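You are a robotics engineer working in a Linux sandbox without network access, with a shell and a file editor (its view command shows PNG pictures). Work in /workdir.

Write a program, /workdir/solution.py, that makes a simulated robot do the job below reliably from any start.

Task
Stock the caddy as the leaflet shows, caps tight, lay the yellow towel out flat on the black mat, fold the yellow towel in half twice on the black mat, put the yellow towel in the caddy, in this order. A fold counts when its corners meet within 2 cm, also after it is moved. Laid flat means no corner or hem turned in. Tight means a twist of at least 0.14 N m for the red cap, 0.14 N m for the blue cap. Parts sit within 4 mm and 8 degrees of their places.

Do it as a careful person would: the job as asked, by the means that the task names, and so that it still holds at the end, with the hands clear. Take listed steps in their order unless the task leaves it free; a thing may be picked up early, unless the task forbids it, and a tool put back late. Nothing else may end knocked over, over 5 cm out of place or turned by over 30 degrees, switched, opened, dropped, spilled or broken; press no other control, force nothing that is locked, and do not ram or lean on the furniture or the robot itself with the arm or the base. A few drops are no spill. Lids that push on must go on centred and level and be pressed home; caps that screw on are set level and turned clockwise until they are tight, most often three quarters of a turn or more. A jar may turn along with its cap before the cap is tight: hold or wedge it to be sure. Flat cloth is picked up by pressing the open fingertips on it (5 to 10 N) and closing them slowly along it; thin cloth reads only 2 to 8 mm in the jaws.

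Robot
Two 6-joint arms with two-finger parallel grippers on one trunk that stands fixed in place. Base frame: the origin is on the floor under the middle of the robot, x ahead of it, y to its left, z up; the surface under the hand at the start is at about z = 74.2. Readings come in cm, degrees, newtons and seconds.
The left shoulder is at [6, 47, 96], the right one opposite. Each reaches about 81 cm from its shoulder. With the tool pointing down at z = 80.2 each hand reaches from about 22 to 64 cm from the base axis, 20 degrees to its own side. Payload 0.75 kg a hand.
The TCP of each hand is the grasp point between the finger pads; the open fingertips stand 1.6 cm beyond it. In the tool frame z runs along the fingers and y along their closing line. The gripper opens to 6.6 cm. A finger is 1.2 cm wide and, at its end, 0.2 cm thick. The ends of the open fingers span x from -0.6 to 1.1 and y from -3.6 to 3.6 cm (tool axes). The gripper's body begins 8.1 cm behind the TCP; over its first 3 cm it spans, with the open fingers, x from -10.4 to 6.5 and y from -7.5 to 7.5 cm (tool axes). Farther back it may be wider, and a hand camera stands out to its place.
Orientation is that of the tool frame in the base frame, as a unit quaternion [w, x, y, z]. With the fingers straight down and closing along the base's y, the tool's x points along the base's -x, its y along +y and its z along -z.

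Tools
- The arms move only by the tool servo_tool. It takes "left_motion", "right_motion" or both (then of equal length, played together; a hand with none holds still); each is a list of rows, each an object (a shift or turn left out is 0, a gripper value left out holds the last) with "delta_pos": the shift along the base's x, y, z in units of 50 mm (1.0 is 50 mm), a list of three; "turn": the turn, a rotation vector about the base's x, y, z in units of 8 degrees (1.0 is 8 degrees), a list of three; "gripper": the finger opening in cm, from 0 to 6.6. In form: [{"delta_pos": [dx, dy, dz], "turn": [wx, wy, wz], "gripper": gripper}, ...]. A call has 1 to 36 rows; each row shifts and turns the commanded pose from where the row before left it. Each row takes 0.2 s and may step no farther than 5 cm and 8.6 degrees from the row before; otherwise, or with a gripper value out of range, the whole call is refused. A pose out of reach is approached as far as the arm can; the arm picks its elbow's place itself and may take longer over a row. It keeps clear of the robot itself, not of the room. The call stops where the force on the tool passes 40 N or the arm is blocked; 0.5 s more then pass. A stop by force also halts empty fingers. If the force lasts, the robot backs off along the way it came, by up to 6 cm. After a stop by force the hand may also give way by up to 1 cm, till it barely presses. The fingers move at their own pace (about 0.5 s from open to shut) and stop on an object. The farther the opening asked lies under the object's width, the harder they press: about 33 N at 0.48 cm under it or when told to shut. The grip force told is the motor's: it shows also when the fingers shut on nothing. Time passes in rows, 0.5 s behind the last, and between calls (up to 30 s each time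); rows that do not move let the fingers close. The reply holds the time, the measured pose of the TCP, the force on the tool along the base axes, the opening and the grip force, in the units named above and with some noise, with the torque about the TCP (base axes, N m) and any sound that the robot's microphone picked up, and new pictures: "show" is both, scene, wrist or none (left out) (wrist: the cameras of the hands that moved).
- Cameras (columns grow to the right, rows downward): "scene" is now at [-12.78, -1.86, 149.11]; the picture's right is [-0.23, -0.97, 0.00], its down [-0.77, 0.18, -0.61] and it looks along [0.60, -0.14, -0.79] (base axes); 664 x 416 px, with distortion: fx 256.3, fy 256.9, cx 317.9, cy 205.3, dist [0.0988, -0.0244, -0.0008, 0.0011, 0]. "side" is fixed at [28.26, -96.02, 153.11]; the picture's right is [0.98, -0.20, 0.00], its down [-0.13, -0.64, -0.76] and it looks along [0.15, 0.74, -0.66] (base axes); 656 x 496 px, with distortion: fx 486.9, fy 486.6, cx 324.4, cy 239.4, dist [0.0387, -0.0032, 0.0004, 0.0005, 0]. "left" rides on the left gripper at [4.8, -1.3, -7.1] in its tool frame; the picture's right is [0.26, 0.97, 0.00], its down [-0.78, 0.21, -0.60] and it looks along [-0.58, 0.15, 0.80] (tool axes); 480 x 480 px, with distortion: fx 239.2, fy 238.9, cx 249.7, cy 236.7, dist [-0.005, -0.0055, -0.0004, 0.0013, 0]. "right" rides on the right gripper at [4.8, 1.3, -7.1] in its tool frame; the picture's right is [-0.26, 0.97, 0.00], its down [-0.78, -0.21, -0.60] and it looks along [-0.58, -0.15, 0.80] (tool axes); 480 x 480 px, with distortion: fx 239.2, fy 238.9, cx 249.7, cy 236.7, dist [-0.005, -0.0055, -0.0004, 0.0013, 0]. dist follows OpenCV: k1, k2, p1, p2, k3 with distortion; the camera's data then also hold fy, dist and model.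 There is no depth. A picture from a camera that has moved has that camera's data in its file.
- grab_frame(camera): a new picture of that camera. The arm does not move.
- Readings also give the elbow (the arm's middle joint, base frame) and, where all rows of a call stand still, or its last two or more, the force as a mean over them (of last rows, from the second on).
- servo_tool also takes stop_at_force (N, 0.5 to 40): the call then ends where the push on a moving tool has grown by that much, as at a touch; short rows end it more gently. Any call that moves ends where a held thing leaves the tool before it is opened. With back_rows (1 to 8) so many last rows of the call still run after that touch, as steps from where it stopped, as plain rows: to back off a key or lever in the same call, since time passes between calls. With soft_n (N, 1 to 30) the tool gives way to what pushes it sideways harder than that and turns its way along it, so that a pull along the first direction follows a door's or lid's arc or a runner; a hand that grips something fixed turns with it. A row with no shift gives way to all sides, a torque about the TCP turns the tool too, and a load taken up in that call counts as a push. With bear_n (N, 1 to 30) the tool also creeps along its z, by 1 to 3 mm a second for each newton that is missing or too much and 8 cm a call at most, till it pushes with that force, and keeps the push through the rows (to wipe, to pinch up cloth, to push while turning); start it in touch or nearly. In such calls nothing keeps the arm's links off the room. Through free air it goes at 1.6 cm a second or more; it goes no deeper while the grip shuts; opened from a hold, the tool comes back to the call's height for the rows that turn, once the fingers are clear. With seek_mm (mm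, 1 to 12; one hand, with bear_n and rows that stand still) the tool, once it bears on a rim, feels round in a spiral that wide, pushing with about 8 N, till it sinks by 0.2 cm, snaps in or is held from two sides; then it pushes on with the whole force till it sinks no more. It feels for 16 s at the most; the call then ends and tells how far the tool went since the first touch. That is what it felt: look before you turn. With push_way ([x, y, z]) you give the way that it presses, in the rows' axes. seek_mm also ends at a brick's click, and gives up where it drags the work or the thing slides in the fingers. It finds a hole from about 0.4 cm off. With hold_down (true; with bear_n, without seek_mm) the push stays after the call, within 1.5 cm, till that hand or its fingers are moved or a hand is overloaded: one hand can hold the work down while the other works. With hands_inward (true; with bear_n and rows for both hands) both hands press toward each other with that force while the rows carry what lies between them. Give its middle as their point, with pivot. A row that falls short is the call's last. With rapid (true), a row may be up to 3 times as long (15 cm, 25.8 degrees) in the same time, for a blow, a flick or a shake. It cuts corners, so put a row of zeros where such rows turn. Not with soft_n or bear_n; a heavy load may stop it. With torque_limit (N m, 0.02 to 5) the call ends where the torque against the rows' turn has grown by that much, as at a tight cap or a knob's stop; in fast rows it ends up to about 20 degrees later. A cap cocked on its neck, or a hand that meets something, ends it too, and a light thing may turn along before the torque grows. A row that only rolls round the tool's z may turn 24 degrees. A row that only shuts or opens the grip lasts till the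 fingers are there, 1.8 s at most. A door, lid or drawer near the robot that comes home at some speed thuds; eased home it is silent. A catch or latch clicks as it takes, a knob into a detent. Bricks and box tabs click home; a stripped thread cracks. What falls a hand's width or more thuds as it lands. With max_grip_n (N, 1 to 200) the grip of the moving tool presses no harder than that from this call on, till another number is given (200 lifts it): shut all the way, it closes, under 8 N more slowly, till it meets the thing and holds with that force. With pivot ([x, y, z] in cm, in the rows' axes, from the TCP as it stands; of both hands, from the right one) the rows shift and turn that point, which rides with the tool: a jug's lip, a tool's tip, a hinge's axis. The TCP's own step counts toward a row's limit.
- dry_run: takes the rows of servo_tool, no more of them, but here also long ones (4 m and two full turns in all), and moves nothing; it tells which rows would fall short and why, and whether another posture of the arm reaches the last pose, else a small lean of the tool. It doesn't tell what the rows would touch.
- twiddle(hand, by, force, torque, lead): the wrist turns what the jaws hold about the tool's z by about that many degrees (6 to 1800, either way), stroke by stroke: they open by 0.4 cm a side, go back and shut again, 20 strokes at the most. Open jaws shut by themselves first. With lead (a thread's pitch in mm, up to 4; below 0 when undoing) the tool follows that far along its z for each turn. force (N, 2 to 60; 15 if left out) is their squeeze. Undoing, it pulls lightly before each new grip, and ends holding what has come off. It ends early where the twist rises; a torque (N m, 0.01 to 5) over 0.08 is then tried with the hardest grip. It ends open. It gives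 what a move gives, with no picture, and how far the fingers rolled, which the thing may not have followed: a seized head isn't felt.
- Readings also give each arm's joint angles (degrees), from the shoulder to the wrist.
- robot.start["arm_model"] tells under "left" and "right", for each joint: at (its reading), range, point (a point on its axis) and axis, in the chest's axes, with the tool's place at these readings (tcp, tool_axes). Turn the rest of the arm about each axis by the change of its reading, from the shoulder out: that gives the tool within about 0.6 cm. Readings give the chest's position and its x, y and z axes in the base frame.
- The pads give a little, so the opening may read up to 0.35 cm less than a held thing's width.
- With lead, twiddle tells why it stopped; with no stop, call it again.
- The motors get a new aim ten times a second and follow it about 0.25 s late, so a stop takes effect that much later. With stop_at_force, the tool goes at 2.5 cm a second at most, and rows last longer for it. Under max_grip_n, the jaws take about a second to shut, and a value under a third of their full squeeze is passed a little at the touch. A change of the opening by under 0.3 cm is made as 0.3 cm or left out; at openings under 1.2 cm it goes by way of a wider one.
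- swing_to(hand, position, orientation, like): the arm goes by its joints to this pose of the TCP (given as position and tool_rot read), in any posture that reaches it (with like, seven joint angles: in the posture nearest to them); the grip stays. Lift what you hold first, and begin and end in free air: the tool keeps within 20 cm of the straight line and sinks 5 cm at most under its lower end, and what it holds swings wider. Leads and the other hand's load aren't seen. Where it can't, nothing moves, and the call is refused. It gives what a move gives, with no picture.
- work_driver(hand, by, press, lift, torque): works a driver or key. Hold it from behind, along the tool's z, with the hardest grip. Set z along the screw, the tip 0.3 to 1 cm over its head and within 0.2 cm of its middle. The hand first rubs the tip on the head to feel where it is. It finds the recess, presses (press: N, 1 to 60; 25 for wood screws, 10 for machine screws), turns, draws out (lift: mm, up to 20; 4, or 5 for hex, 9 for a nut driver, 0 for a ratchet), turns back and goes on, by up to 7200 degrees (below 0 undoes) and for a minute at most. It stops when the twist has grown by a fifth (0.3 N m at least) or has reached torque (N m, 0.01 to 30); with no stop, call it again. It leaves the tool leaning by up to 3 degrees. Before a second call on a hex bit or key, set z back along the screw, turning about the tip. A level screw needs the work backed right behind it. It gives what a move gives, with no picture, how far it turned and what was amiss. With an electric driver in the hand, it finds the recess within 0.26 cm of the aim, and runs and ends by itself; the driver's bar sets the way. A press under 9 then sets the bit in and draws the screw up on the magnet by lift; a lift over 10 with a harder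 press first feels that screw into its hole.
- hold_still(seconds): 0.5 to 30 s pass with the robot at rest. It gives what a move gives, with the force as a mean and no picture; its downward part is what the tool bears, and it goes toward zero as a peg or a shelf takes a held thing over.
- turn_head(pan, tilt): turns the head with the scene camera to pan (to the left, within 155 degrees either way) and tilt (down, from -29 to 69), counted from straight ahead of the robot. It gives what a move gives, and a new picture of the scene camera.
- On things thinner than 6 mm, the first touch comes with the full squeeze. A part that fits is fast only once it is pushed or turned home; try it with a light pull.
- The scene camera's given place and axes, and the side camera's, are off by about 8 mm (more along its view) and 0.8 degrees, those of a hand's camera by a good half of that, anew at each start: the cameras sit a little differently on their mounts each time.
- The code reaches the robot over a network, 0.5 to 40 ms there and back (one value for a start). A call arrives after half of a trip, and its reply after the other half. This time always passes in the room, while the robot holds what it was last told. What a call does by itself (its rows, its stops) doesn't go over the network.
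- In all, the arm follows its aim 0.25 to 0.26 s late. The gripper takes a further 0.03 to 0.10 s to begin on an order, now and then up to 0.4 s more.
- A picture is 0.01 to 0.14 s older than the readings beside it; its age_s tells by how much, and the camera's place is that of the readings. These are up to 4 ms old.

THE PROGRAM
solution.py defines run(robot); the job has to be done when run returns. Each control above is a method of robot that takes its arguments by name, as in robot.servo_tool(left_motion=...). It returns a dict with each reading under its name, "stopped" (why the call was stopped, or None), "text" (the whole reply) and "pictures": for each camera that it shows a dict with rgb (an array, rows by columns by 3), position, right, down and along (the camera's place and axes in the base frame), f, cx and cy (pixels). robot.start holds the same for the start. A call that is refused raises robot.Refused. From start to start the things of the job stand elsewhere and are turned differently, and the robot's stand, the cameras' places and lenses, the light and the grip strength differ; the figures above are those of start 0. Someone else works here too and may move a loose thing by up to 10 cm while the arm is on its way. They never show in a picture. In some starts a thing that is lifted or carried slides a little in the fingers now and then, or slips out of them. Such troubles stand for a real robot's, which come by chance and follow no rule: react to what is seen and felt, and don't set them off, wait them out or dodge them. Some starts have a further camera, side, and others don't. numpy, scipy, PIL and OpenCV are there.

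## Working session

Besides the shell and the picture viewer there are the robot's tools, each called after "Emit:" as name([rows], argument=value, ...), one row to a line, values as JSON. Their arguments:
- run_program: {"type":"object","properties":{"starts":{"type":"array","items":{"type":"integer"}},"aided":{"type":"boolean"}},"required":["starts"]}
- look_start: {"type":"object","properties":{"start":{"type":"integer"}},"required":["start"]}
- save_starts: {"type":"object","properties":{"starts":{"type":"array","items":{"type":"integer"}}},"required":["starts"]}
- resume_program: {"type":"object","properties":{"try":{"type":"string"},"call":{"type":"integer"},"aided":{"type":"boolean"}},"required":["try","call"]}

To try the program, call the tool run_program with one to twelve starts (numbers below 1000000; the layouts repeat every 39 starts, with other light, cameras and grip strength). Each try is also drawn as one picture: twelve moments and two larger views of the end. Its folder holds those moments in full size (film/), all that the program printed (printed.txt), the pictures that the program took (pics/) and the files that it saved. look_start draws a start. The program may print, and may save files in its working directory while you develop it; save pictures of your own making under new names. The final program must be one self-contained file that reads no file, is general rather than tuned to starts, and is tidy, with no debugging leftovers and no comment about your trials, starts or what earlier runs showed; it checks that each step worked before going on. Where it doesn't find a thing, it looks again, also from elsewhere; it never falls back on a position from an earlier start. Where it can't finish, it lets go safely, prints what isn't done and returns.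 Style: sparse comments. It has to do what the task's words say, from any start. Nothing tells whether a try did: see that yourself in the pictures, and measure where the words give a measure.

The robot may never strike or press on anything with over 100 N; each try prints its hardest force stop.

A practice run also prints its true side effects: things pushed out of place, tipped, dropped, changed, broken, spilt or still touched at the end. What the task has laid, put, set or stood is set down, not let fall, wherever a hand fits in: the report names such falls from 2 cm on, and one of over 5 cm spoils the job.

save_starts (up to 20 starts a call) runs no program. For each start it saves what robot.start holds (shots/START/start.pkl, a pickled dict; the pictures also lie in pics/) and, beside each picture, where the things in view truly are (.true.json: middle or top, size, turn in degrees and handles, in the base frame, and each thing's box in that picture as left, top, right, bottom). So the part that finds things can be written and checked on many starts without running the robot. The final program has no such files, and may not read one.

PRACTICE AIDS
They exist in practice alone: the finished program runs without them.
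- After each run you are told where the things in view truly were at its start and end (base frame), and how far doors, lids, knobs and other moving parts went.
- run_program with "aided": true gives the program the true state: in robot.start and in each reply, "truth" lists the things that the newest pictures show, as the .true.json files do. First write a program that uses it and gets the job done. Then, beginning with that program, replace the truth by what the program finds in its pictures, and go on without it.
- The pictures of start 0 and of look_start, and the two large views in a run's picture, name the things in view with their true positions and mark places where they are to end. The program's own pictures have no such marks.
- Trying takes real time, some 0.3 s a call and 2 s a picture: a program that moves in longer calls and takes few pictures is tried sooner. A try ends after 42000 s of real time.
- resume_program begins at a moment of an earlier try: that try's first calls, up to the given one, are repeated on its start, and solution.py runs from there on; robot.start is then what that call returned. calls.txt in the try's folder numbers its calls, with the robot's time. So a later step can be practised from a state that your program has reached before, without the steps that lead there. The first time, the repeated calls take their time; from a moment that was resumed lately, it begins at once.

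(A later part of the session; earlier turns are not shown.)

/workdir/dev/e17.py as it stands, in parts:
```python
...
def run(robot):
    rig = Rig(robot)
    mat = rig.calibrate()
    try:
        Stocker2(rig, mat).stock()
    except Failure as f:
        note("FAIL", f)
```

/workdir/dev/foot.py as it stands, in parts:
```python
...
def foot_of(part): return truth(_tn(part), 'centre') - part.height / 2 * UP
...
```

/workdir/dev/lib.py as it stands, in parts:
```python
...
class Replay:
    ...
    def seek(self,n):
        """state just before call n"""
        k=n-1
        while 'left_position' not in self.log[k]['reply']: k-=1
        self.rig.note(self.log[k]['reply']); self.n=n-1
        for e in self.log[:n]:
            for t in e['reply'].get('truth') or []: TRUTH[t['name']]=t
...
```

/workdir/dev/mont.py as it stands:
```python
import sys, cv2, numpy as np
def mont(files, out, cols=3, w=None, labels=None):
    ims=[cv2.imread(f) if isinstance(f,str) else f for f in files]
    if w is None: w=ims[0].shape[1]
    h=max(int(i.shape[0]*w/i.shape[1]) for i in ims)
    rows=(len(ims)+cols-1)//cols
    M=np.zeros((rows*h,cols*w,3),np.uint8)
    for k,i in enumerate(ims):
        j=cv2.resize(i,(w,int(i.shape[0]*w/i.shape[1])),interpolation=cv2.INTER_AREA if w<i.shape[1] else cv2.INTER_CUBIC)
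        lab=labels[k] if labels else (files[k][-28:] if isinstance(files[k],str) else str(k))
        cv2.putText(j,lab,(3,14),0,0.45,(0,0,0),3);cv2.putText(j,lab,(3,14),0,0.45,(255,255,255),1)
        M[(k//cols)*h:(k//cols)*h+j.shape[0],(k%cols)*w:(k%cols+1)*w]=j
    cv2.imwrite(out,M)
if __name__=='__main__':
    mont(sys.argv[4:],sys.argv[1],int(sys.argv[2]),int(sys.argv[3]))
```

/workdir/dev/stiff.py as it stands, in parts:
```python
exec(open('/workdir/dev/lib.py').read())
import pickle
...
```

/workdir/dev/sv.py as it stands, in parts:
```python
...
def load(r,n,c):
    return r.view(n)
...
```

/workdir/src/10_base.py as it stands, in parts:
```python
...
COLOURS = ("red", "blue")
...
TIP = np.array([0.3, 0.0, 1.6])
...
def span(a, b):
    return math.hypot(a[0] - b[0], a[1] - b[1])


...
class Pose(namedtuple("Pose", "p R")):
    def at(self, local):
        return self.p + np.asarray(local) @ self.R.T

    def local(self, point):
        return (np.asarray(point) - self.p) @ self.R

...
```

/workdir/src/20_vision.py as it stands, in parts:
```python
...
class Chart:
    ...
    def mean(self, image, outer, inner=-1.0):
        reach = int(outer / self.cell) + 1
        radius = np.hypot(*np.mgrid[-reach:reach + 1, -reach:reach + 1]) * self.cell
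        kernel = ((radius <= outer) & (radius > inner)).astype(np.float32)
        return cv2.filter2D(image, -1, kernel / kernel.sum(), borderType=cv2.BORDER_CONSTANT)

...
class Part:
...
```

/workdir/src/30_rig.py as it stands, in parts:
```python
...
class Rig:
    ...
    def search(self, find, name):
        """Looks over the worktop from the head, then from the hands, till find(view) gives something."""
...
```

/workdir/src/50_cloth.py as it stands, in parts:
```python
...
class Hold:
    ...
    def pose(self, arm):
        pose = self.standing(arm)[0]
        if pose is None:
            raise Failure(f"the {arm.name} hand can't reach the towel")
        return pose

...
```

```bash
cd /workdir && for s in 24 25 26 27; do echo == $s; grep -E '^[0-9]+ (variant|twist|twiddle|final|capped|FAIL|EXC)' runs/037_start$s/notes.txt | sed -e 's/yaw cap/c/; s/bottle/b/; s/\.00//g; s/twist //; s/tot //' | cut -c1-260; done
```

```text
== 24
132 variant 0
134 150 6 J6 150 150/6 144 Mz 0.07 [-0.17 0.17] -2 -1 10 4.10 z 7.80 
142 56 3 J6 -101 55/19 180 Mz 0.07 [-0.21 0.50] 4 1 8 4.08 z 7.70 
143 56 3 J6 -45 57/0 237 Mz -0.01 [0.04 0.38] 4 2 7 4.08 z 7.70 
144 56 3 J6 11 56/1 292 Mz -0.01 [-0.13 0.37] 1 0 8 4.08 z 7.60 
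145 56 3 J6 67 56/1 347 Mz 0.09 [-0.10 -0.07] -8 -2 6 4.08 z 7.60 
146 56 3 J6 123 56/14 389 Mz 0.12 [0.08 0.35] -8 -1 7 4.08 z 7.60 
154 56 3 J6 -106 52/28 413 Mz 0.11 [-0.16 0.41] 3 1 6 4.08 z 7.60 
155 56 3 J6 -50 56/53 416 Mz 0.15 [-0.05 0.55] 8 1 8 4.08 z 7.60 
156 56 3 J6 6 56/54 418 Mz 0.06 [-0.16 0.32] 5 0 8 4.08 z 7.60 
157 56 3 J6 63 55/49 424 Mz 0.18 [-0.08 0.04] -4 -2 5 4.08 z 7.50 
158 56 3 J6 119 57/33 448 Mz 0.12 [-0.05 -0.04] -9 -1 5 4.08 z 7.50 
167 56 3 J6 -106 54/32 470 Mz 0.29 [-0.31 0.29] -1 0 7 4.12 z 7.60 
168 56 3 J6 -49 56/57 469 Mz 0.12 [0.16 0.77] 5 0 8 4.12 z 7.50 
169 56 3 J6 7 56/55 470 Mz 0.07 [-0.10 0.44] 3 0 6 4.10 z 7.50 
170 56 3 J6 63 55/49 476 Mz 0.17 [-0.08 0.10] -2 -2 7 4.10 z 7.50 
171 56 3 J6 120 57/32 501 Mz 0.15 [-0.02 0.34] -6 -1 7 4.10 z 7.60 
171 final
179 24 15 J6 -17 22/0 523 Mz 0.16 [0.22 0.45] -6 -1 19 4.08 z 7.50 
180 24 15 J6 6 24/20 527 Mz 0.21 [0.25 0.34] -2 -1 15 4.08 z 7.50 
181 24 15 J6 29 23/24 526 Mz 0.28 [0.25 0.16] -8 -2 17 4.08 z 7.50 
188 24 21 J6 -17 23/2 547 Mz 0.14 [0.40 0.81] -8 -1 24 4.08 z 7.50 
189 24 21 J6 4 21/8 560 Mz 0.58 [0.30 0.48] -8 -1 23 4.08 z 7.50 
197 24 27 J6 -20 21/20 561 Mz 0.49 [0.57 1.32] -15 -1 30 4.08 z 7.50 
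206 24 27 J6 -17 21/4 578 Mz 0.26 [0.49 0.87] -11 -2 29 4.10 z 7.50 
207 24 27 J6 6 23/22 579 Mz 0.38 [0.33 0.69] -14 -2 28 4.10 z 7.40 
208 24 27 J6 29 22/22 579 Mz 0.60 [0.01 0.32] -20 -2 27 4.12 z 7.40 
211 capped [0.07 0.05 4.01] [0.01 -0.02] 1 true [0 0 7.40] [0.33 0.11 -3.25] c -82.0 b -12.0 tilt 0.0
246 variant 2
248 150 6 J6 151 148/6 142 Mz 0.03 [-0.11 0.25] 5 -1 11 4.08 z 7.80 
255 twiddle 181/181 142 z 7.80 338.40 None | clock: 338.4
257 twiddle 169/168 143 z 7.80 403.50 None | clock: 403.5
259 twiddle 177/178 142 z 7.80 433.80 None | clock: 433.8
261 twiddle 178/178 142 z 7.80 463.50 None | clock: 463.5
263 twiddle 179/179 142 z 7.80 485 None | clock: 485.0
263 final
271 24 15 J6 -14 23/1 164 Mz 0.02 [0.13 0.39] -5 0 17 4.06 z 7.80 
272 24 15 J6 8 24/1 187 Mz 0.10 [-0.19 0.06] -6 1 14 4.06 z 7.80 
273 24 15 J6 29 14/3 198 Mz 0.45 [-0.49 0.16] -5 -1 16 4.10 z 7.70 
281 24 21 J6 -16 23/-1 222 Mz 0.04 [0.08 0.28] -8 0 17 4.06 z 7.70 
282 24 21 J6 4 21/4 239 Mz 0.38 [-0.17 0.47] -8 1 23 4.06 z 7.80 
283 24 21 J6 29 15/2 252 Mz 0.21 [-0.31 0.58] 1 -2 19 4.08 z 7.70 
289 24 27 J6 -21 18/6 264 Mz 0.74 [0.46 0.65] -16 4 34 4.08 z 7.70 
297 24 27 J6 -15 27/3 288 Mz 0.04 [0.25 0.43] -10 2 20 4.08 z 7.70 
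298 24 27 J6 5 21/7 302 Mz 0.59 [0.52 0.49] -15 0 30 4.08 z 7.70 
301 capped [0.07 0.03 4.22] [0.03 -0.01] 0.98 true [0 0 7.70] [0.43 -0.01 -3.25] c -170.0 b -104.0 tilt 0.0
== 25
131 variant 0
133 150 6 J6 149 150/11 139 Mz 0.07 [-0.08 -0.02] -3 0 9 4.02 z 7.80 
142 56 3 J6 -103 55/7 187 Mz 0.09 [-0.33 0.24] 2 0 5 4.06 z 7.80 
143 56 3 J6 -47 57/1 243 Mz 0.08 [-0.03 0.42] 7 0 7 4.05 z 7.70 
144 56 3 J6 8 55/1 297 Mz 0.03 [-0.16 0.29] 7 0 8 4.06 z 7.70 
145 56 3 J6 65 56/1 352 Mz 0.04 [-0.16 0.13] -5 -2 6 4.05 z 7.60 
146 56 3 J6 121 56/3 405 Mz 0.10 [-0.10 0.24] -6 -2 5 4.06 z 7.50 
152 56 3 J6 -104 56/2 459 Mz 0.04 [-0.18 0.49] 1 -1 9 4.08 z 7.60 
153 56 3 J6 -49 55/3 511 Mz 0.18 [-0.03 0.55] 4 0 8 4.08 z 7.50 
154 56 3 J6 7 56/37 530 Mz 0.13 [0 0.43] 3 0 9 4.08 z 7.50 
155 56 3 J6 63 56/54 532 Mz 0.19 [-0.19 0.33] -5 -2 8 4.09 z 7.50 
156 56 3 J6 119 56/55 533 Mz 0.17 [0.03 0.27] -8 -3 8 4.08 z 7.50 
165 56 3 J6 -105 54/12 575 Mz 0.07 [-0.28 0.65] 3 0 8 4.06 z 7.50 
166 56 3 J6 -49 57/1 631 Mz 0.13 [-0.03 0.51] 1 -1 9 4.06 z 7.40 
167 56 3 J6 6 55/3 683 Mz 0 [-0.07 0.37] 3 1 7 4.06 z 7.40 
168 56 3 J6 63 52/22 713 Mz 0.17 [-0.23 0.10] -10 -2 6 4.06 z 7.30 
169 56 3 J6 120 57/57 713 Mz 0.10 [-0.03 0.12] -14 -2 5 4.06 z 7.30 
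169 final
176 24 15 J6 -19 20/19 714 Mz 0.59 [0.06 0.43] -4 -3 21 4.26 z 7.30 
183 24 21 J6 -18 21/21 714 Mz 0.43 [0.41 0.89] -8 -3 25 4.06 z 7.30 
184 24 21 J6 6 24/24 714 Mz 0.43 [0.14 0.64] -7 -2 23 4.05 z 7.30 
185 24 21 J6 30 23/23 714 Mz 0.41 [-0.19 0.22] -12 -3 20 4.05 z 7.30 
194 24 27 J6 -19 19/13 720 Mz 0.56 [0.22 0.89] -8 -2 34 4.06 z 7.30 
203 24 27 J6 -20 20/20 720 Mz 0.60 [0.52 1.13] -10 -2 31 4.04 z 7.40 
206 capped [0.07 -0.02 3.85] [0.02 -0] 0.98 true [0 0 7.30] [0.43 0.01 -3.25] c 128.0 b 148.0 tilt 0.0
241 variant 2
243 150 6 J6 147 149/9 140 Mz 0.11 [-0.12 -0.15] -6 2 8 4.06 z 7.80 
252 twiddle 180/120 200 z 7.80 342 None | clock: 342.0
254 twiddle 179/69 310 z 7.70 371.30 None | clock: 371.3
256 twiddle 180/108 382 z 7.60 394.50 None | clock: 394.5
258 twiddle 182/78 486 z 7.50 417.20 None | clock: 417.2
260 twiddle 177/111 552 z 7.50 458.30 None | clock: 458.3
260 final
267 24 15 J6 -18 22/22 552 Mz 0.33 [0.10 0.51] -6 1 19 4.24 z 7.40 
268 24 15 J6 4 23/23 552 Mz 0.42 [0.17 0.40] -4 1 17 4.24 z 7.40 
269 24 15 J6 29 23/23 552 Mz 0.40 [0.03 0.58] -3 0 18 4.26 z 7.40 
277 24 21 J6 -18 21/2 571 Mz 0.40 [0.26 0.80] -8 -1 25 4.06 z 7.50 
278 24 21 J6 4 23/16 578 Mz 0.58 [0.22 0.70] -7 -1 22 4.06 z 7.40 
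287 24 27 J6 -18 24/4 598 Mz 0.22 [0.39 0.64] -14 1 30 4.08 z 7.50 
288 24 27 J6 3 22/2 618 Mz 0.46 [0.32 0.65] -10 -1 28 4.08 z 7.40 
295 24 27 J6 -16 23/1 640 Mz 0.12 [0.17 0.49] -14 0 27 4.06 z 7.40 
296 24 27 J6 4 21/6 655 Mz 0.54 [0.44 0.68] -13 -3 31 4.06 z 7.40 
299 capped [0.05 -0.10 3.91] [-0 -0.01] 0.98 true [0 0 7.40] [0.73 -0.01 -3.25] c 146.0 b 113.0 tilt 1.0
== 26
132 variant 0
134 150 6 J6 150 149/8 141 Mz 0.05 [-0.12 -0.28] -9 0 9 4.06 z 7.80 
143 56 3 J6 -104 55/2 194 Mz 0.03 [-0.18 0.49] 6 -1 8 4.06 z 7.80 
144 56 3 J6 -47 57/0 251 Mz 0.04 [0.09 0.44] 6 0 6 4.06 z 7.70 
145 56 3 J6 8 56/2 305 Mz 0.02 [-0.02 -0.07] -1 0 6 4.06 z 7.70 
146 56 3 J6 65 56/1 360 Mz 0.01 [-0.12 0.12] -11 -1 6 4.06 z 7.60 
147 56 3 J6 121 56/2 414 Mz 0.07 [-0.09 0.12] -13 0 4 4.06 z 7.60 
155 56 3 J6 -104 56/1 469 Mz 0.05 [-0.09 0.48] 5 -1 8 4.10 z 7.50 
156 56 3 J6 -48 55/2 522 Mz 0.06 [-0.09 0.22] 0 0 5 4.10 z 7.50 
157 56 3 J6 7 56/47 531 Mz 0.11 [0 0.16] 2 0 5 4.10 z 7.50 
158 56 3 J6 64 57/39 549 Mz 0.01 [0.05 -0.15] -11 0 2 4.10 z 7.50 
159 56 3 J6 120 56/46 559 Mz 0.11 [0.09 0.08] -13 0 6 4.10 z 7.50 
167 56 3 J6 -104 54/3 610 Mz 0.09 [-0.14 0.21] 0 0 7 4.06 z 7.50 
168 56 3 J6 -49 55/47 618 Mz 0.20 [-0.08 0.33] -1 -1 6 4.06 z 7.40 
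169 56 3 J6 7 57/54 621 Mz 0.14 [-0.06 0.29] -2 -1 6 4.06 z 7.40 
170 56 3 J6 63 55/48 628 Mz 0.19 [-0.14 0.29] -5 0 7 4.06 z 7.40 
171 56 3 J6 120 57/39 646 Mz 0.08 [-0.02 0.38] -11 0 6 4.06 z 7.40 
171 final
178 24 15 J6 -18 21/4 663 Mz 0.34 [0.21 0.51] -8 0 20 4.06 z 7.40 
179 24 15 J6 5 24/24 663 Mz 0.42 [0.18 0.03] -12 -1 15 4.06 z 7.40 
180 24 15 J6 31 26/5 684 Mz 0.07 [0.16 0.41] -12 1 16 4.06 z 7.40 
187 24 21 J6 -17 23/4 703 Mz 0.19 [0.30 0.61] -13 1 21 4.10 z 7.30 
188 24 21 J6 3 22/15 710 Mz 0.59 [0.26 0.53] -10 -1 23 4.10 z 7.30 
197 24 27 J6 -18 17/17 710 Mz 0.32 [-0.04 0.40] -3 0 20 4.29 z 7.30 
198 24 27 J6 5 10/9 711 Mz 0.42 [0.18 0.43] -12 -1 24 4.25 z 7.30 
199 24 27 J6 29 11/11 711 Mz 0.47 [-0.44 0.44] -15 -2 28 4.21 z 7.30 
208 24 27 J6 -19 20/20 711 Mz 0.33 [-0.05 0.36] -1 2 17 4.49 z 7.30 
209 24 27 J6 5 4/4 711 Mz 0.29 [-0.34 0.15] -10 1 21 4.33 z 7.30 
210 24 27 J6 30 1/0 712 Mz 0.12 [-0.22 0.56] -5 -1 29 3.24 z 7.40 
213 capped [3.09 -1.18 3.38] [0.02 -0.02] 0.18 true [0 0 7.30] [1.53 -0.49 -3.25] c 175.0 b -176.0 tilt 0.0
213 FAIL the red cap doesn't sit on its b
217 FAIL the red cap doesn't sit on its b
== 27
130 variant 0
132 150 6 J6 152 149/12 137 Mz 0.09 [-0.01 -0.39] -7 -1 7 4.06 z 7.80 
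141 56 3 J6 -104 56/7 186 Mz 0.02 [-0.29 0.40] 2 0 8 4.06 z 7.70 
142 56 3 J6 -48 56/0 242 Mz 0.03 [-0.04 0.46] 5 0 8 4.06 z 7.80 
143 56 3 J6 8 56/1 297 Mz 0.02 [-0.14 0.35] 3 0 8 4.06 z 7.70 
144 56 3 J6 65 56/1 352 Mz 0.05 [-0.02 0.08] -8 -2 6 4.06 z 7.60 
145 56 3 J6 121 55/1 406 Mz 0.05 [-0.19 0.39] -6 -1 5 4.06 z 7.60 
151 56 3 J6 -105 55/1 460 Mz 0 [-0.23 0.53] 2 0 10 4.08 z 7.50 
152 56 3 J6 -50 55/24 491 Mz 0.23 [-0.19 0.28] -1 0 6 4.06 z 7.50 
153 56 3 J6 6 56/55 492 Mz 0.13 [-0.04 0.39] 4 0 7 4.06 z 7.50 
154 56 3 J6 63 56/38 510 Mz 0.22 [-0.21 -0.02] -10 -3 5 4.06 z 7.50 
155 56 3 J6 119 57/45 522 Mz 0.09 [0.09 0.10] -10 -3 6 4.06 z 7.50 
161 56 3 J6 -105 55/12 565 Mz 0.05 [-0.20 0.37] 7 1 8 4.08 z 7.50 
162 56 3 J6 -49 56/39 582 Mz 0.19 [-0.07 0.66] 5 0 9 4.08 z 7.50 
163 56 3 J6 6 56/41 597 Mz 0.10 [-0.07 0.07] 3 0 6 4.08 z 7.40 
164 56 3 J6 63 57/30 624 Mz 0.11 [-0.08 -0.16] -6 -2 3 4.08 z 7.40 
165 56 3 J6 119 56/42 638 Mz 0.05 [-0.06 0.19] -4 -1 5 4.08 z 7.40 
165 final
172 24 15 J6 -16 23/4 657 Mz 0.14 [0.09 0.06] -12 -3 17 4.06 z 7.40 
173 24 15 J6 6 23/4 676 Mz 0.17 [0.20 0.20] -11 -1 17 4.06 z 7.40 
174 24 15 J6 30 24/18 682 Mz 0.30 [0.20 -0.04] -13 -2 16 4.06 z 7.40 
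183 24 21 J6 -18 21/1 702 Mz 0.40 [0.11 0.83] -10 -3 25 4.06 z 7.40 
184 24 21 J6 5 24/18 708 Mz 0.36 [0.07 0.73] -7 -3 23 4.06 z 7.40 
185 24 21 J6 29 22/15 715 Mz 0.42 [0.18 0.59] -10 -4 22 4.06 z 7.40 
194 24 27 J6 -19 19/12 722 Mz 0.44 [0.25 0.98] -11 -3 31 4.08 z 7.30 
195 24 27 J6 5 23/23 722 Mz 0.42 [0.19 0.82] -4 -2 30 4.06 z 7.30 
196 24 27 J6 29 20/19 723 Mz 0.40 [0 0.63] -8 -3 27 4.03 z 7.30 
204 24 27 J6 -25 0/1 722 Mz -0.04 [0.10 -0.21] -2 0 1 4.20 z 7.30 stopped in row 5 (right hand): the force on the to
207 capped [0.14 0.13 3.76] [-0.01 0] 1 true [0 0 7.30] [0.33 0.11 -3.25] c -64.0 b 136.0 tilt 0.0
241 variant 2
243 150 6 J6 151 149/8 141 Mz 0.09 [-0.11 -0.27] -7 0 9 4.08 z 7.80 
252 twiddle 179/98 222 z 7.70 338.40 None | clock: 338.4
254 twiddle 180/84 318 z 7.70 356.90 None | clock: 356.9
256 twiddle 179/153 344 z 7.60 382.80 None | clock: 382.8
258 twiddle 175/128 391 z 7.60 431.40 None | clock: 431.4
260 twiddle 178/148 421 z 7.60 471.40 None | clock: 471.4
260 final
267 24 15 J6 -18 22/7 436 Mz 0.24 [0.22 0.66] -5 0 17 4.08 z 7.60 
268 24 15 J6 4 23/16 443 Mz 0.35 [-0.10 0.52] -2 0 18 4.08 z 7.60 
269 24 15 J6 29 24/3 464 Mz 0.23 [-0.35 0.57] -3 0 17 4.08 z 7.60 
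277 24 21 J6 -17 23/-1 488 Mz 0.15 [0.08 0.37] -11 1 23 4.06 z 7.50 
278 24 21 J6 6 24/2 510 Mz 0.15 [-0.19 0.69] -8 0 24 4.06 z 7.50 
279 24 21 J6 29 21/1 530 Mz 0.36 [-0.56 0.88] -6 -1 24 4.08 z 7.40 
288 24 27 J6 -20 19/3 546 Mz 0.64 [0.27 1.23] -11 0 31 4.06 z 7.50 
296 24 27 J6 -18 22/4 564 Mz 0.22 [0.22 0.87] -9 1 27 4.08 z 7.50 
297 24 27 J6 4 23/5 582 Mz 0.36 [-0.04 0.77] -9 -1 30 4.08 z 7.50 
298 24 27 J6 28 25/2 605 Mz 0.27 [-0.48 0.86] -6 -1 27 4.08 z 7.40 
301 capped [0.06 -0.02 3.90] [0.02 -0.01] 1 true [0 0 7.40] [0.33 0.09 -3.25] c -92.0 b -67.0 tilt 0.0
```

```bash
cd /workdir; cat > dev/t37.py <<'E'
exec(open('/workdir/dev/lib.py').read())
import re
for s in sys.argv[1:]:
    r=Replay(s); arm=r.rig.right
    for l in open(r.dir+'/notes.txt'):
        p=l.split()
        if p[1] in('twist','regrip'):
            n=int(p[0]); r.seek(n+1)
            tip=arm.pose.at(TIP); col=None
            zs=[foot_of(Part(c,'cap')) for c in COLOURS]; c=min(zs,key=lambda f:span(f,tip) if np.isfinite(f).all() else 99)
            print(n,p[1],' '.join(p[2:9]) if p[1]=='twist' else '','| tip-bottlefoot %.2f tip-capfoot %.2f'%(tip[2]-74.4,tip[2]-c[2]),'xy',arm.pose.local(c)[:2],'tilt',np.degrees(arm.pose.R[:2,2]),arm.width)
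E
python3 dev/t37.py 037_start4 | head -50; grep -n "SHOULDER_HEIGHT" src/20_vision.py
```

```text
133 twist 150 6 J6 144 149/6 tot 143 | tip-bottlefoot 8.01 tip-capfoot 0.11 xy [ 0.44 -0.08] tilt [-2.1  1.3] 4.08
141 regrip  | tip-bottlefoot 7.81 tip-capfoot -0.09 xy [ 0.02 -0.21] tilt [0.18 0.15] 4.05
142 twist 56 7 J6 -101 57/5 tot 195 | tip-bottlefoot 7.65 tip-capfoot -0.15 xy [-0.18 -0.13] tilt [1.44 0.37] 4.08
143 twist 56 7 J6 -45 57/-1 tot 253 | tip-bottlefoot 7.58 tip-capfoot -0.22 xy [-0.21  0.06] tilt [2.18 0.79] 4.08
144 twist 56 7 J6 10 57/0 tot 310 | tip-bottlefoot 7.52 tip-capfoot -0.28 xy [-0.06  0.11] tilt [3.13 0.15] 4.05
145 twist 56 7 J6 67 55/3 tot 362 | tip-bottlefoot 7.39 tip-capfoot -0.31 xy [0.08 0.1 ] tilt [ 2.73 -0.85] 4.08
146 twist 56 7 J6 123 58/0 tot 420 | tip-bottlefoot 7.20 tip-capfoot -0.40 xy [ 0.16 -0.  ] tilt [ 2.1  -0.89] 4.08
152 regrip  | tip-bottlefoot 7.19 tip-capfoot -0.41 xy [ 0.17 -0.17] tilt [-0.31 -0.15] 4.08
153 twist 56 7 J6 -104 56/3 tot 473 | tip-bottlefoot 7.07 tip-capfoot -0.53 xy [-0.02 -0.07] tilt [0.26 0.48] 4.08
154 twist 56 7 J6 -48 56/0 tot 529 | tip-bottlefoot 6.99 tip-capfoot -0.51 xy [-0.08  0.11] tilt [1.09 0.65] 4.08
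155 twist 56 7 J6 7 55/32 tot 552 | tip-bottlefoot 6.96 tip-capfoot -0.54 xy [0.05 0.16] tilt [ 1.53 -0.02] 4.08
156 twist 56 7 J6 63 56/46 tot 562 | tip-bottlefoot 6.99 tip-capfoot -0.51 xy [0.19 0.15] tilt [ 1.37 -1.23] 4.08
157 twist 56 7 J6 119 56/55 tot 563 | tip-bottlefoot 6.99 tip-capfoot -0.51 xy [ 0.26 -0.04] tilt [ 0.17 -1.23] 4.08
164 regrip  | tip-bottlefoot 7.22 tip-capfoot -0.28 xy [ 0.23 -0.14] tilt [-0.19 -0.04] 4.05
165 twist 56 7 J6 -104 55/5 tot 613 | tip-bottlefoot 7.05 tip-capfoot -0.35 xy [ 0.02 -0.09] tilt [1.43 0.81] 4.08
166 twist 56 7 J6 -49 55/18 tot 650 | tip-bottlefoot 7.04 tip-capfoot -0.36 xy [0.08 0.03] tilt [2.52 0.68] 4.08
167 twist 56 7 J6 8 57/50 tot 657 | tip-bottlefoot 6.99 tip-capfoot -0.41 xy [0.12 0.14] tilt [3.25 0.01] 4.05
168 twist 56 7 J6 63 54/48 tot 663 | tip-bottlefoot 7.02 tip-capfoot -0.38 xy [0.3  0.15] tilt [ 2.96 -1.11] 4.08
169 twist 56 7 J6 120 58/57 tot 664 | tip-bottlefoot 7.03 tip-capfoot -0.37 xy [ 0.41 -0.03] tilt [ 1.75 -1.09] 4.08
175 regrip  | tip-bottlefoot 7.20 tip-capfoot -0.20 xy [-0.15  0.03] tilt [-0.06 -0.11] 4.05
176 twist 24 15 J6 -16 23/4 tot 683 | tip-bottlefoot 7.03 tip-capfoot -0.37 xy [0.   0.16] tilt [ 0.76 -0.13] 4.05
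177 twist 24 15 J6 6 23/2 tot 704 | tip-bottlefoot 7.00 tip-capfoot -0.40 xy [0.01 0.17] tilt [ 0.63 -0.5 ] 4.05
178 twist 24 15 J6 30 24/20 tot 708 | tip-bottlefoot 6.99 tip-capfoot -0.41 xy [0.09 0.17] tilt [ 0.69 -0.98] 4.05
183 regrip  | tip-bottlefoot 6.99 tip-capfoot -0.41 xy [-0.04  0.04] tilt [ 0.14 -0.01] 4.08
184 twist 24 21 J6 -18 21/21 tot 708 | tip-bottlefoot 6.94 tip-capfoot -0.46 xy [-0.   0.2] tilt [1.76 0.15] 4.08
185 twist 24 21 J6 6 25/24 tot 709 | tip-bottlefoot 6.93 tip-capfoot -0.37 xy [0.03 0.2 ] tilt [ 1.99 -0.21] 4.08
186 twist 24 21 J6 29 22/20 tot 711 | tip-bottlefoot 6.96 tip-capfoot -0.44 xy [0.12 0.19] tilt [ 2.36 -0.78] 4.08
193 regrip  | tip-bottlefoot 7.04 tip-capfoot -0.36 xy [-0.07  0.08] tilt [0.15 0.24] 4.08
194 twist 24 27 J6 -20 20/16 tot 715 | tip-bottlefoot 6.96 tip-capfoot -0.34 xy [0.01 0.18] tilt [1.76 0.17] 4.08
201 regrip  | tip-bottlefoot 7.20 tip-capfoot -0.20 xy [-0.14 -0.01] tilt [-0.42 -0.15] 4.08
202 twist 24 27 J6 -20 16/12 tot 719 | tip-bottlefoot 6.92 tip-capfoot -0.38 xy [0.   0.15] tilt [ 0.98 -0.04] 4.08
247 twist 150 6 J6 145 150/6 tot 144 | tip-bottlefoot 7.63 tip-capfoot -0.27 xy [ 0.24 -0.12] tilt [-3.58  1.95] 4.08
252 regrip  | tip-bottlefoot 7.52 tip-capfoot -0.28 xy [-0.19  0.08] tilt [-0.02  0.04] 4.05
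253 twist 48 12 J6 2 47/0 tot 191 | tip-bottlefoot 7.34 tip-capfoot -0.46 xy [-0.06  0.24] tilt [ 1.71 -0.61] 4.05
254 twist 48 12 J6 50 49/2 tot 238 | tip-bottlefoot 7.22 tip-capfoot -0.48 xy [0.17 0.16] tilt [ 1.75 -1.46] 4.05
260 regrip  | tip-bottlefoot 7.58 tip-capfoot -0.22 xy [-0.04  0.06] tilt [0.04 0.18] 4.08
261 twist 48 12 J6 0 47/2 tot 283 | tip-bottlefoot 7.36 tip-capfoot -0.44 xy [0.14 0.16] tilt [ 1.73 -0.47] 4.08
262 twist 48 12 J6 47 48/3 tot 328 | tip-bottlefoot 7.25 tip-capfoot -0.55 xy [0.31 0.17] tilt [ 1.53 -1.17] 4.08
269 regrip  | tip-bottlefoot 7.50 tip-capfoot -0.20 xy [-0.05  0.06] tilt [ 0.13 -0.03] 4.08
270 twist 48 12 J6 0 46/2 tot 372 | tip-bottlefoot 7.28 tip-capfoot -0.42 xy [0.2  0.24] tilt [ 2.07 -0.81] 4.08
271 twist 48 12 J6 48 48/0 tot 420 | tip-bottlefoot 7.15 tip-capfoot -0.45 xy [0.33 0.15] tilt [ 2.1  -1.56] 4.08
279 regrip  | tip-bottlefoot 7.12 tip-capfoot -0.58 xy [-0.06  0.07] tilt [0.04 0.18] 4.08
280 twist 48 12 J6 -1 46/23 tot 443 | tip-bottlefoot 6.96 tip-capfoot -0.64 xy [0.02 0.18] tilt [ 1.96 -0.67] 4.08
281 twist 48 12 J6 45 47/44 tot 446 | tip-bottlefoot 6.94 tip-capfoot -0.66 xy [0.25 0.18] tilt [ 1.82 -1.38] 4.08
287 regrip  | tip-bottlefoot 7.37 tip-capfoot -0.33 xy [-0.12  0.02] tilt [-0.02  0.04] 4.08
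288 twist 48 12 J6 0 45/4 tot 487 | tip-bottlefoot 7.04 tip-capfoot -0.56 xy [0.17 0.22] tilt [ 1.37 -0.91] 4.08
289 twist 48 12 J6 46 45/11 tot 521 | tip-bottlefoot 7.05 tip-capfoot -0.55 xy [0.38 0.19] tilt [ 1.16 -1.71] 4.08
295 regrip  | tip-bottlefoot 7.38 tip-capfoot -0.22 xy [-0.23  0.03] tilt [-0.17  0.1 ] 4.08
296 twist 48 12 J6 0 48/2 tot 567 | tip-bottlefoot 7.18 tip-capfoot -0.42 xy [-0.06  0.19] tilt [ 1.73 -0.47] 4.08
297 twist 48 12 J6 47 46/6 tot 607 | tip-bottlefoot 7.13 tip-capfoot -0.47 xy [0.17 0.19] tilt [ 1.48 -1.26] 4.08
239:    shoulder = chart.lay(view, white, TABLE + SHOULDER_HEIGHT + 0.5)
251:    profile = ((BOTTLE_RADIUS, 0.2), (BOTTLE_RADIUS, SHOULDER_HEIGHT), (NECK_RADIUS, BOTTLE_HEIGHT))
262:    pivot = min(part.height, SHOULDER_HEIGHT) * UP
```

```bash
cd /workdir && for s in 6 22 23 24 25 26 27; do python3 dev/t37.py 037_start$s; done > /tmp/t37.txt; python3 - <<'E'
import re,numpy as np
rows=[];reg=[]
for l in open('/tmp/t37.txt'):
    m=re.search(r'twist (\d+) (\d+) J6 (-?\d+) (-?\d+)/(-?\d+) tot (\d+) \| tip-bottlefoot ([\d.]+) tip-capfoot (-?[\d.]+)',l)
    if m: rows.append([float(x) for x in m.groups()])
    m=re.search(r'regrip.*tip-capfoot (-?[\d.]+)',l)
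    if m: reg.append(float(m.group(1)))
r=np.array(rows); r=r[(r[:,5]<690)&(r[:,0]<100)]
for lo,hi in((6,6.9),(6.9,7),(7,7.1),(7.1,7.2),(7.2,7.3),(7.3,7.5),(7.5,9)):
    k=(r[:,6]>=lo)&(r[:,6]<hi); f=r[k,4]/np.maximum(r[k,3],1)
    print(lo,hi,k.sum(),'bound frac %.2f'%(f>0.3).mean(), 'by force',[(F,int(((r[k,1]==F)&(f>.3)).sum()),int((r[k,1]==F).sum())) for F in np.unique(r[k,1])])
print('regrip tip-capfoot',np.percentile(reg,[0,10,50,90,100]))
E
```

```text
6 6.9 10 bound frac 1.00 by force [(np.float64(7.0), 5, 5), (np.float64(12.0), 1, 1), (np.float64(15.0), 3, 3), (np.float64(27.0), 1, 1)]
6.9 7 2 bound frac 1.00 by force [(np.float64(12.0), 2, 2)]
7 7.1 0 bound frac nan by force []
7.1 7.2 0 bound frac nan by force []
7.2 7.3 26 bound frac 0.73 by force [(np.float64(3.0), 3, 5), (np.float64(15.0), 6, 8), (np.float64(21.0), 6, 7), (np.float64(27.0), 4, 6)]
7.3 7.5 110 bound frac 0.56 by force [(np.float64(3.0), 22, 29), (np.float64(7.0), 11, 15), (np.float64(12.0), 10, 24), (np.float64(15.0), 9, 15), (np.float64(21.0), 0, 8), (np.float64(27.0), 10, 19)]
7.5 9 66 bound frac 0.23 by force [(np.float64(3.0), 4, 24), (np.float64(7.0), 2, 10), (np.float64(12.0), 3, 15), (np.float64(15.0), 3, 7), (np.float64(21.0), 3, 6), (np.float64(27.0), 0, 4)]
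regrip tip-capfoot [-0.78  -0.193  0.02   0.132  0.31 ]<stdin>:11: RuntimeWarning: Mean of empty slice.
numpy/_core/_methods.py:144: RuntimeWarning: invalid value encountered in scalar divide
  ret = ret.dtype.type(ret / rcount)
```

```bash
cd /workdir && for s in 6 22 23 24 25 26 27; do echo "== $s"; python3 dev/t37.py 037_start$s | python3 -c "
import sys,re
fr=[];bd=[];pt=[];cap=0;last=0
out=[]
for l in sys.stdin:
    m=re.search(r'twist (\d+) (\d+) J6 (-?\d+) (-?\d+)/(-?\d+) tot (\d+) \| tip-bottlefoot ([\d.]+)',l)
    if not m: continue
    a,F,j,dc,db,tot,z=map(float,m.groups())
    if a==150:
        if out: print(' '.join(f'{z:.2f}{c}' for z,c in sorted(out)))
        out=[]; continue
    if tot<690: out.append((z,'B' if db>0.7*dc else 'b' if db>0.25*dc else '-'))
print(' '.join(f'{z:.2f}{c}' for z,c in sorted(out)))
"; done
```

```text
== 6
7.37b 7.41B 7.42B 7.44B 7.45- 7.45B 7.46B 7.46b 7.47B 7.47b 7.48B 7.48B 7.48b 7.49B 7.49b 7.50B 7.51b 7.53- 7.54- 7.58b 7.59- 7.59- 7.59b 7.67-
6.84B 7.41B 7.42- 7.44- 7.44B 7.44B 7.44b 7.45- 7.46- 7.47b 7.48- 7.52B 7.53b 7.56- 7.56- 7.59- 7.59- 7.60- 7.62-
== 22
6.86B 6.96B 6.98B 7.33B 7.42b 7.43B 7.48B 7.48b 7.48b 7.50B 7.51- 7.51- 7.51- 7.51b 7.52b 7.53b 7.54- 7.57- 7.59- 7.59b 7.64- 7.64- 7.68- 7.75-
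== 23
6.71B 6.76B 6.77B 6.78B 6.81B 7.26B 7.26B 7.27B 7.29B 7.29b 7.30B 7.30B 7.31B 7.33B 7.34B 7.35b 7.36- 7.37b 7.38- 7.41- 7.41- 7.58- 7.67- 7.72- 7.82-
7.22B 7.23B 7.24B 7.26b 7.27B 7.28B 7.29B 7.31- 7.33- 7.33b 7.35b 7.36- 7.37- 7.38- 7.38- 7.38- 7.40- 7.40b 7.41- 7.45- 7.52-
== 24
7.27B 7.27b 7.28- 7.28B 7.28B 7.30B 7.31- 7.33- 7.33B 7.34B 7.34B 7.34B 7.34b 7.34b 7.35B 7.35b 7.35b 7.36B 7.39- 7.39B 7.50- 7.57- 7.60- 7.75b
7.39- 7.43- 7.43b 7.44- 7.44- 7.44b 7.45- 7.47- 7.58-
== 25
7.24- 7.24b 7.26B 7.28- 7.28B 7.42- 7.45- 7.49- 7.61- 7.65- 7.67- 7.73- 7.83-
6.66B 6.69B 6.72B 7.20b 7.21- 7.23- 7.23- 7.30- 7.31b
== 26
7.34- 7.34B 7.35B 7.36- 7.36- 7.36B 7.38B 7.39B 7.40b 7.40b 7.41- 7.41B 7.42- 7.74- 7.82- 7.85- 7.87- 7.98-
== 27
7.43B 7.44B 7.45- 7.46- 7.48B 7.48B 7.49b 7.49b 7.50- 7.50B 7.50b 7.50b 7.54- 7.89- 7.99- 8.01- 8.07- 8.17-
7.43- 7.43b 7.44- 7.46- 7.47- 7.49- 7.50b 7.52- 7.54- 7.54-
```

```bash
cd /workdir && python3 - <<'E'
import re,subprocess,numpy as np,pickle
hit={4:6.98,6:7.47,22:7.49,23:7.29,24:7.33,25:7.26,26:7.38,27:7.47}
for s,h in hit.items():
    out=subprocess.run(['python3','dev/t37.py',f'037_start{s}'],capture_output=True,text=True).stdout
    tip={int(l.split()[0]):(float(re.search(r'bottlefoot ([\d.]+)',l).group(1))) for l in out.splitlines() if 'regrip' in l}
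    b=[];d=[];hh=[]
    for l in open(f'runs/037_start{s}/notes.txt'):
        m=re.match(r'(\d+) regrip \[.*?\] ([\d.]+) ([\d.]+) \[\S+ \S+ (\S+)\] true \[\S+ \S+ (\S+)\]',l)
        if m and int(m.group(1)) in tip and float(m.group(2))>.5:
            n=int(m.group(1)); lz=float(m.group(4)); tz=float(m.group(5))
            b.append(tip[n]-(lz-1.6)-tz); d.append(lz-1.6); hh.append(float(m.group(3))+3.25-tz)
    print(s,'cam bias %.2f sd %.2f'%(np.median(b),np.std(b)),'hit above seated cam foot %.2f'%(h-(7.3+np.median(b))),'descent err',np.percentile(d,[0,50,100]).round(2),'height bias',np.percentile(hh,[0,50,100]).round(2))
import glob
for f in glob.glob('runs/037_*/log.pkl'):
    for e in pickle.load(open(f,'rb')):
        r=e['reply']
        for l in r.get('text','').split('\n'):
            if any(w in l for w in ('click','crack','thud','sound','heard')): print(f,l[:100])
E
```

```text
4 cam bias -0.32 sd 0.04 hit above seated cam foot 0.00 descent err [-0.13  0.06  0.28] height bias [-0.27 -0.2  -0.11]
6 cam bias 0.09 sd 0.07 hit above seated cam foot 0.08 descent err [-0.14  0.05  0.21] height bias [-0.28 -0.12 -0.06]
22 cam bias 0.04 sd 0.05 hit above seated cam foot 0.15 descent err [-0.02  0.01  0.2 ] height bias [-0.3  -0.22 -0.16]
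23 cam bias -0.07 sd 0.05 hit above seated cam foot 0.06 descent err [-0.18  0.11  0.3 ] height bias [-0.24 -0.17 -0.06]
24 cam bias -0.01 sd 0.06 hit above seated cam foot 0.04 descent err [-0.18  0.01  0.13] height bias [-0.24 -0.19 -0.06]
25 cam bias -0.10 sd 0.04 hit above seated cam foot 0.06 descent err [-0.11  0.08  0.22] height bias [-0.26 -0.22 -0.15]
26 cam bias -0.06 sd 0.04 hit above seated cam foot 0.14 descent err [-0.09  0.08  0.23] height bias [-0.17 -0.14 -0.05]
27 cam bias 0.06 sd 0.04 hit above seated cam foot 0.11 descent err [-0.1   0.03  0.3 ] height bias [-0.28 -0.23 -0.13]
```

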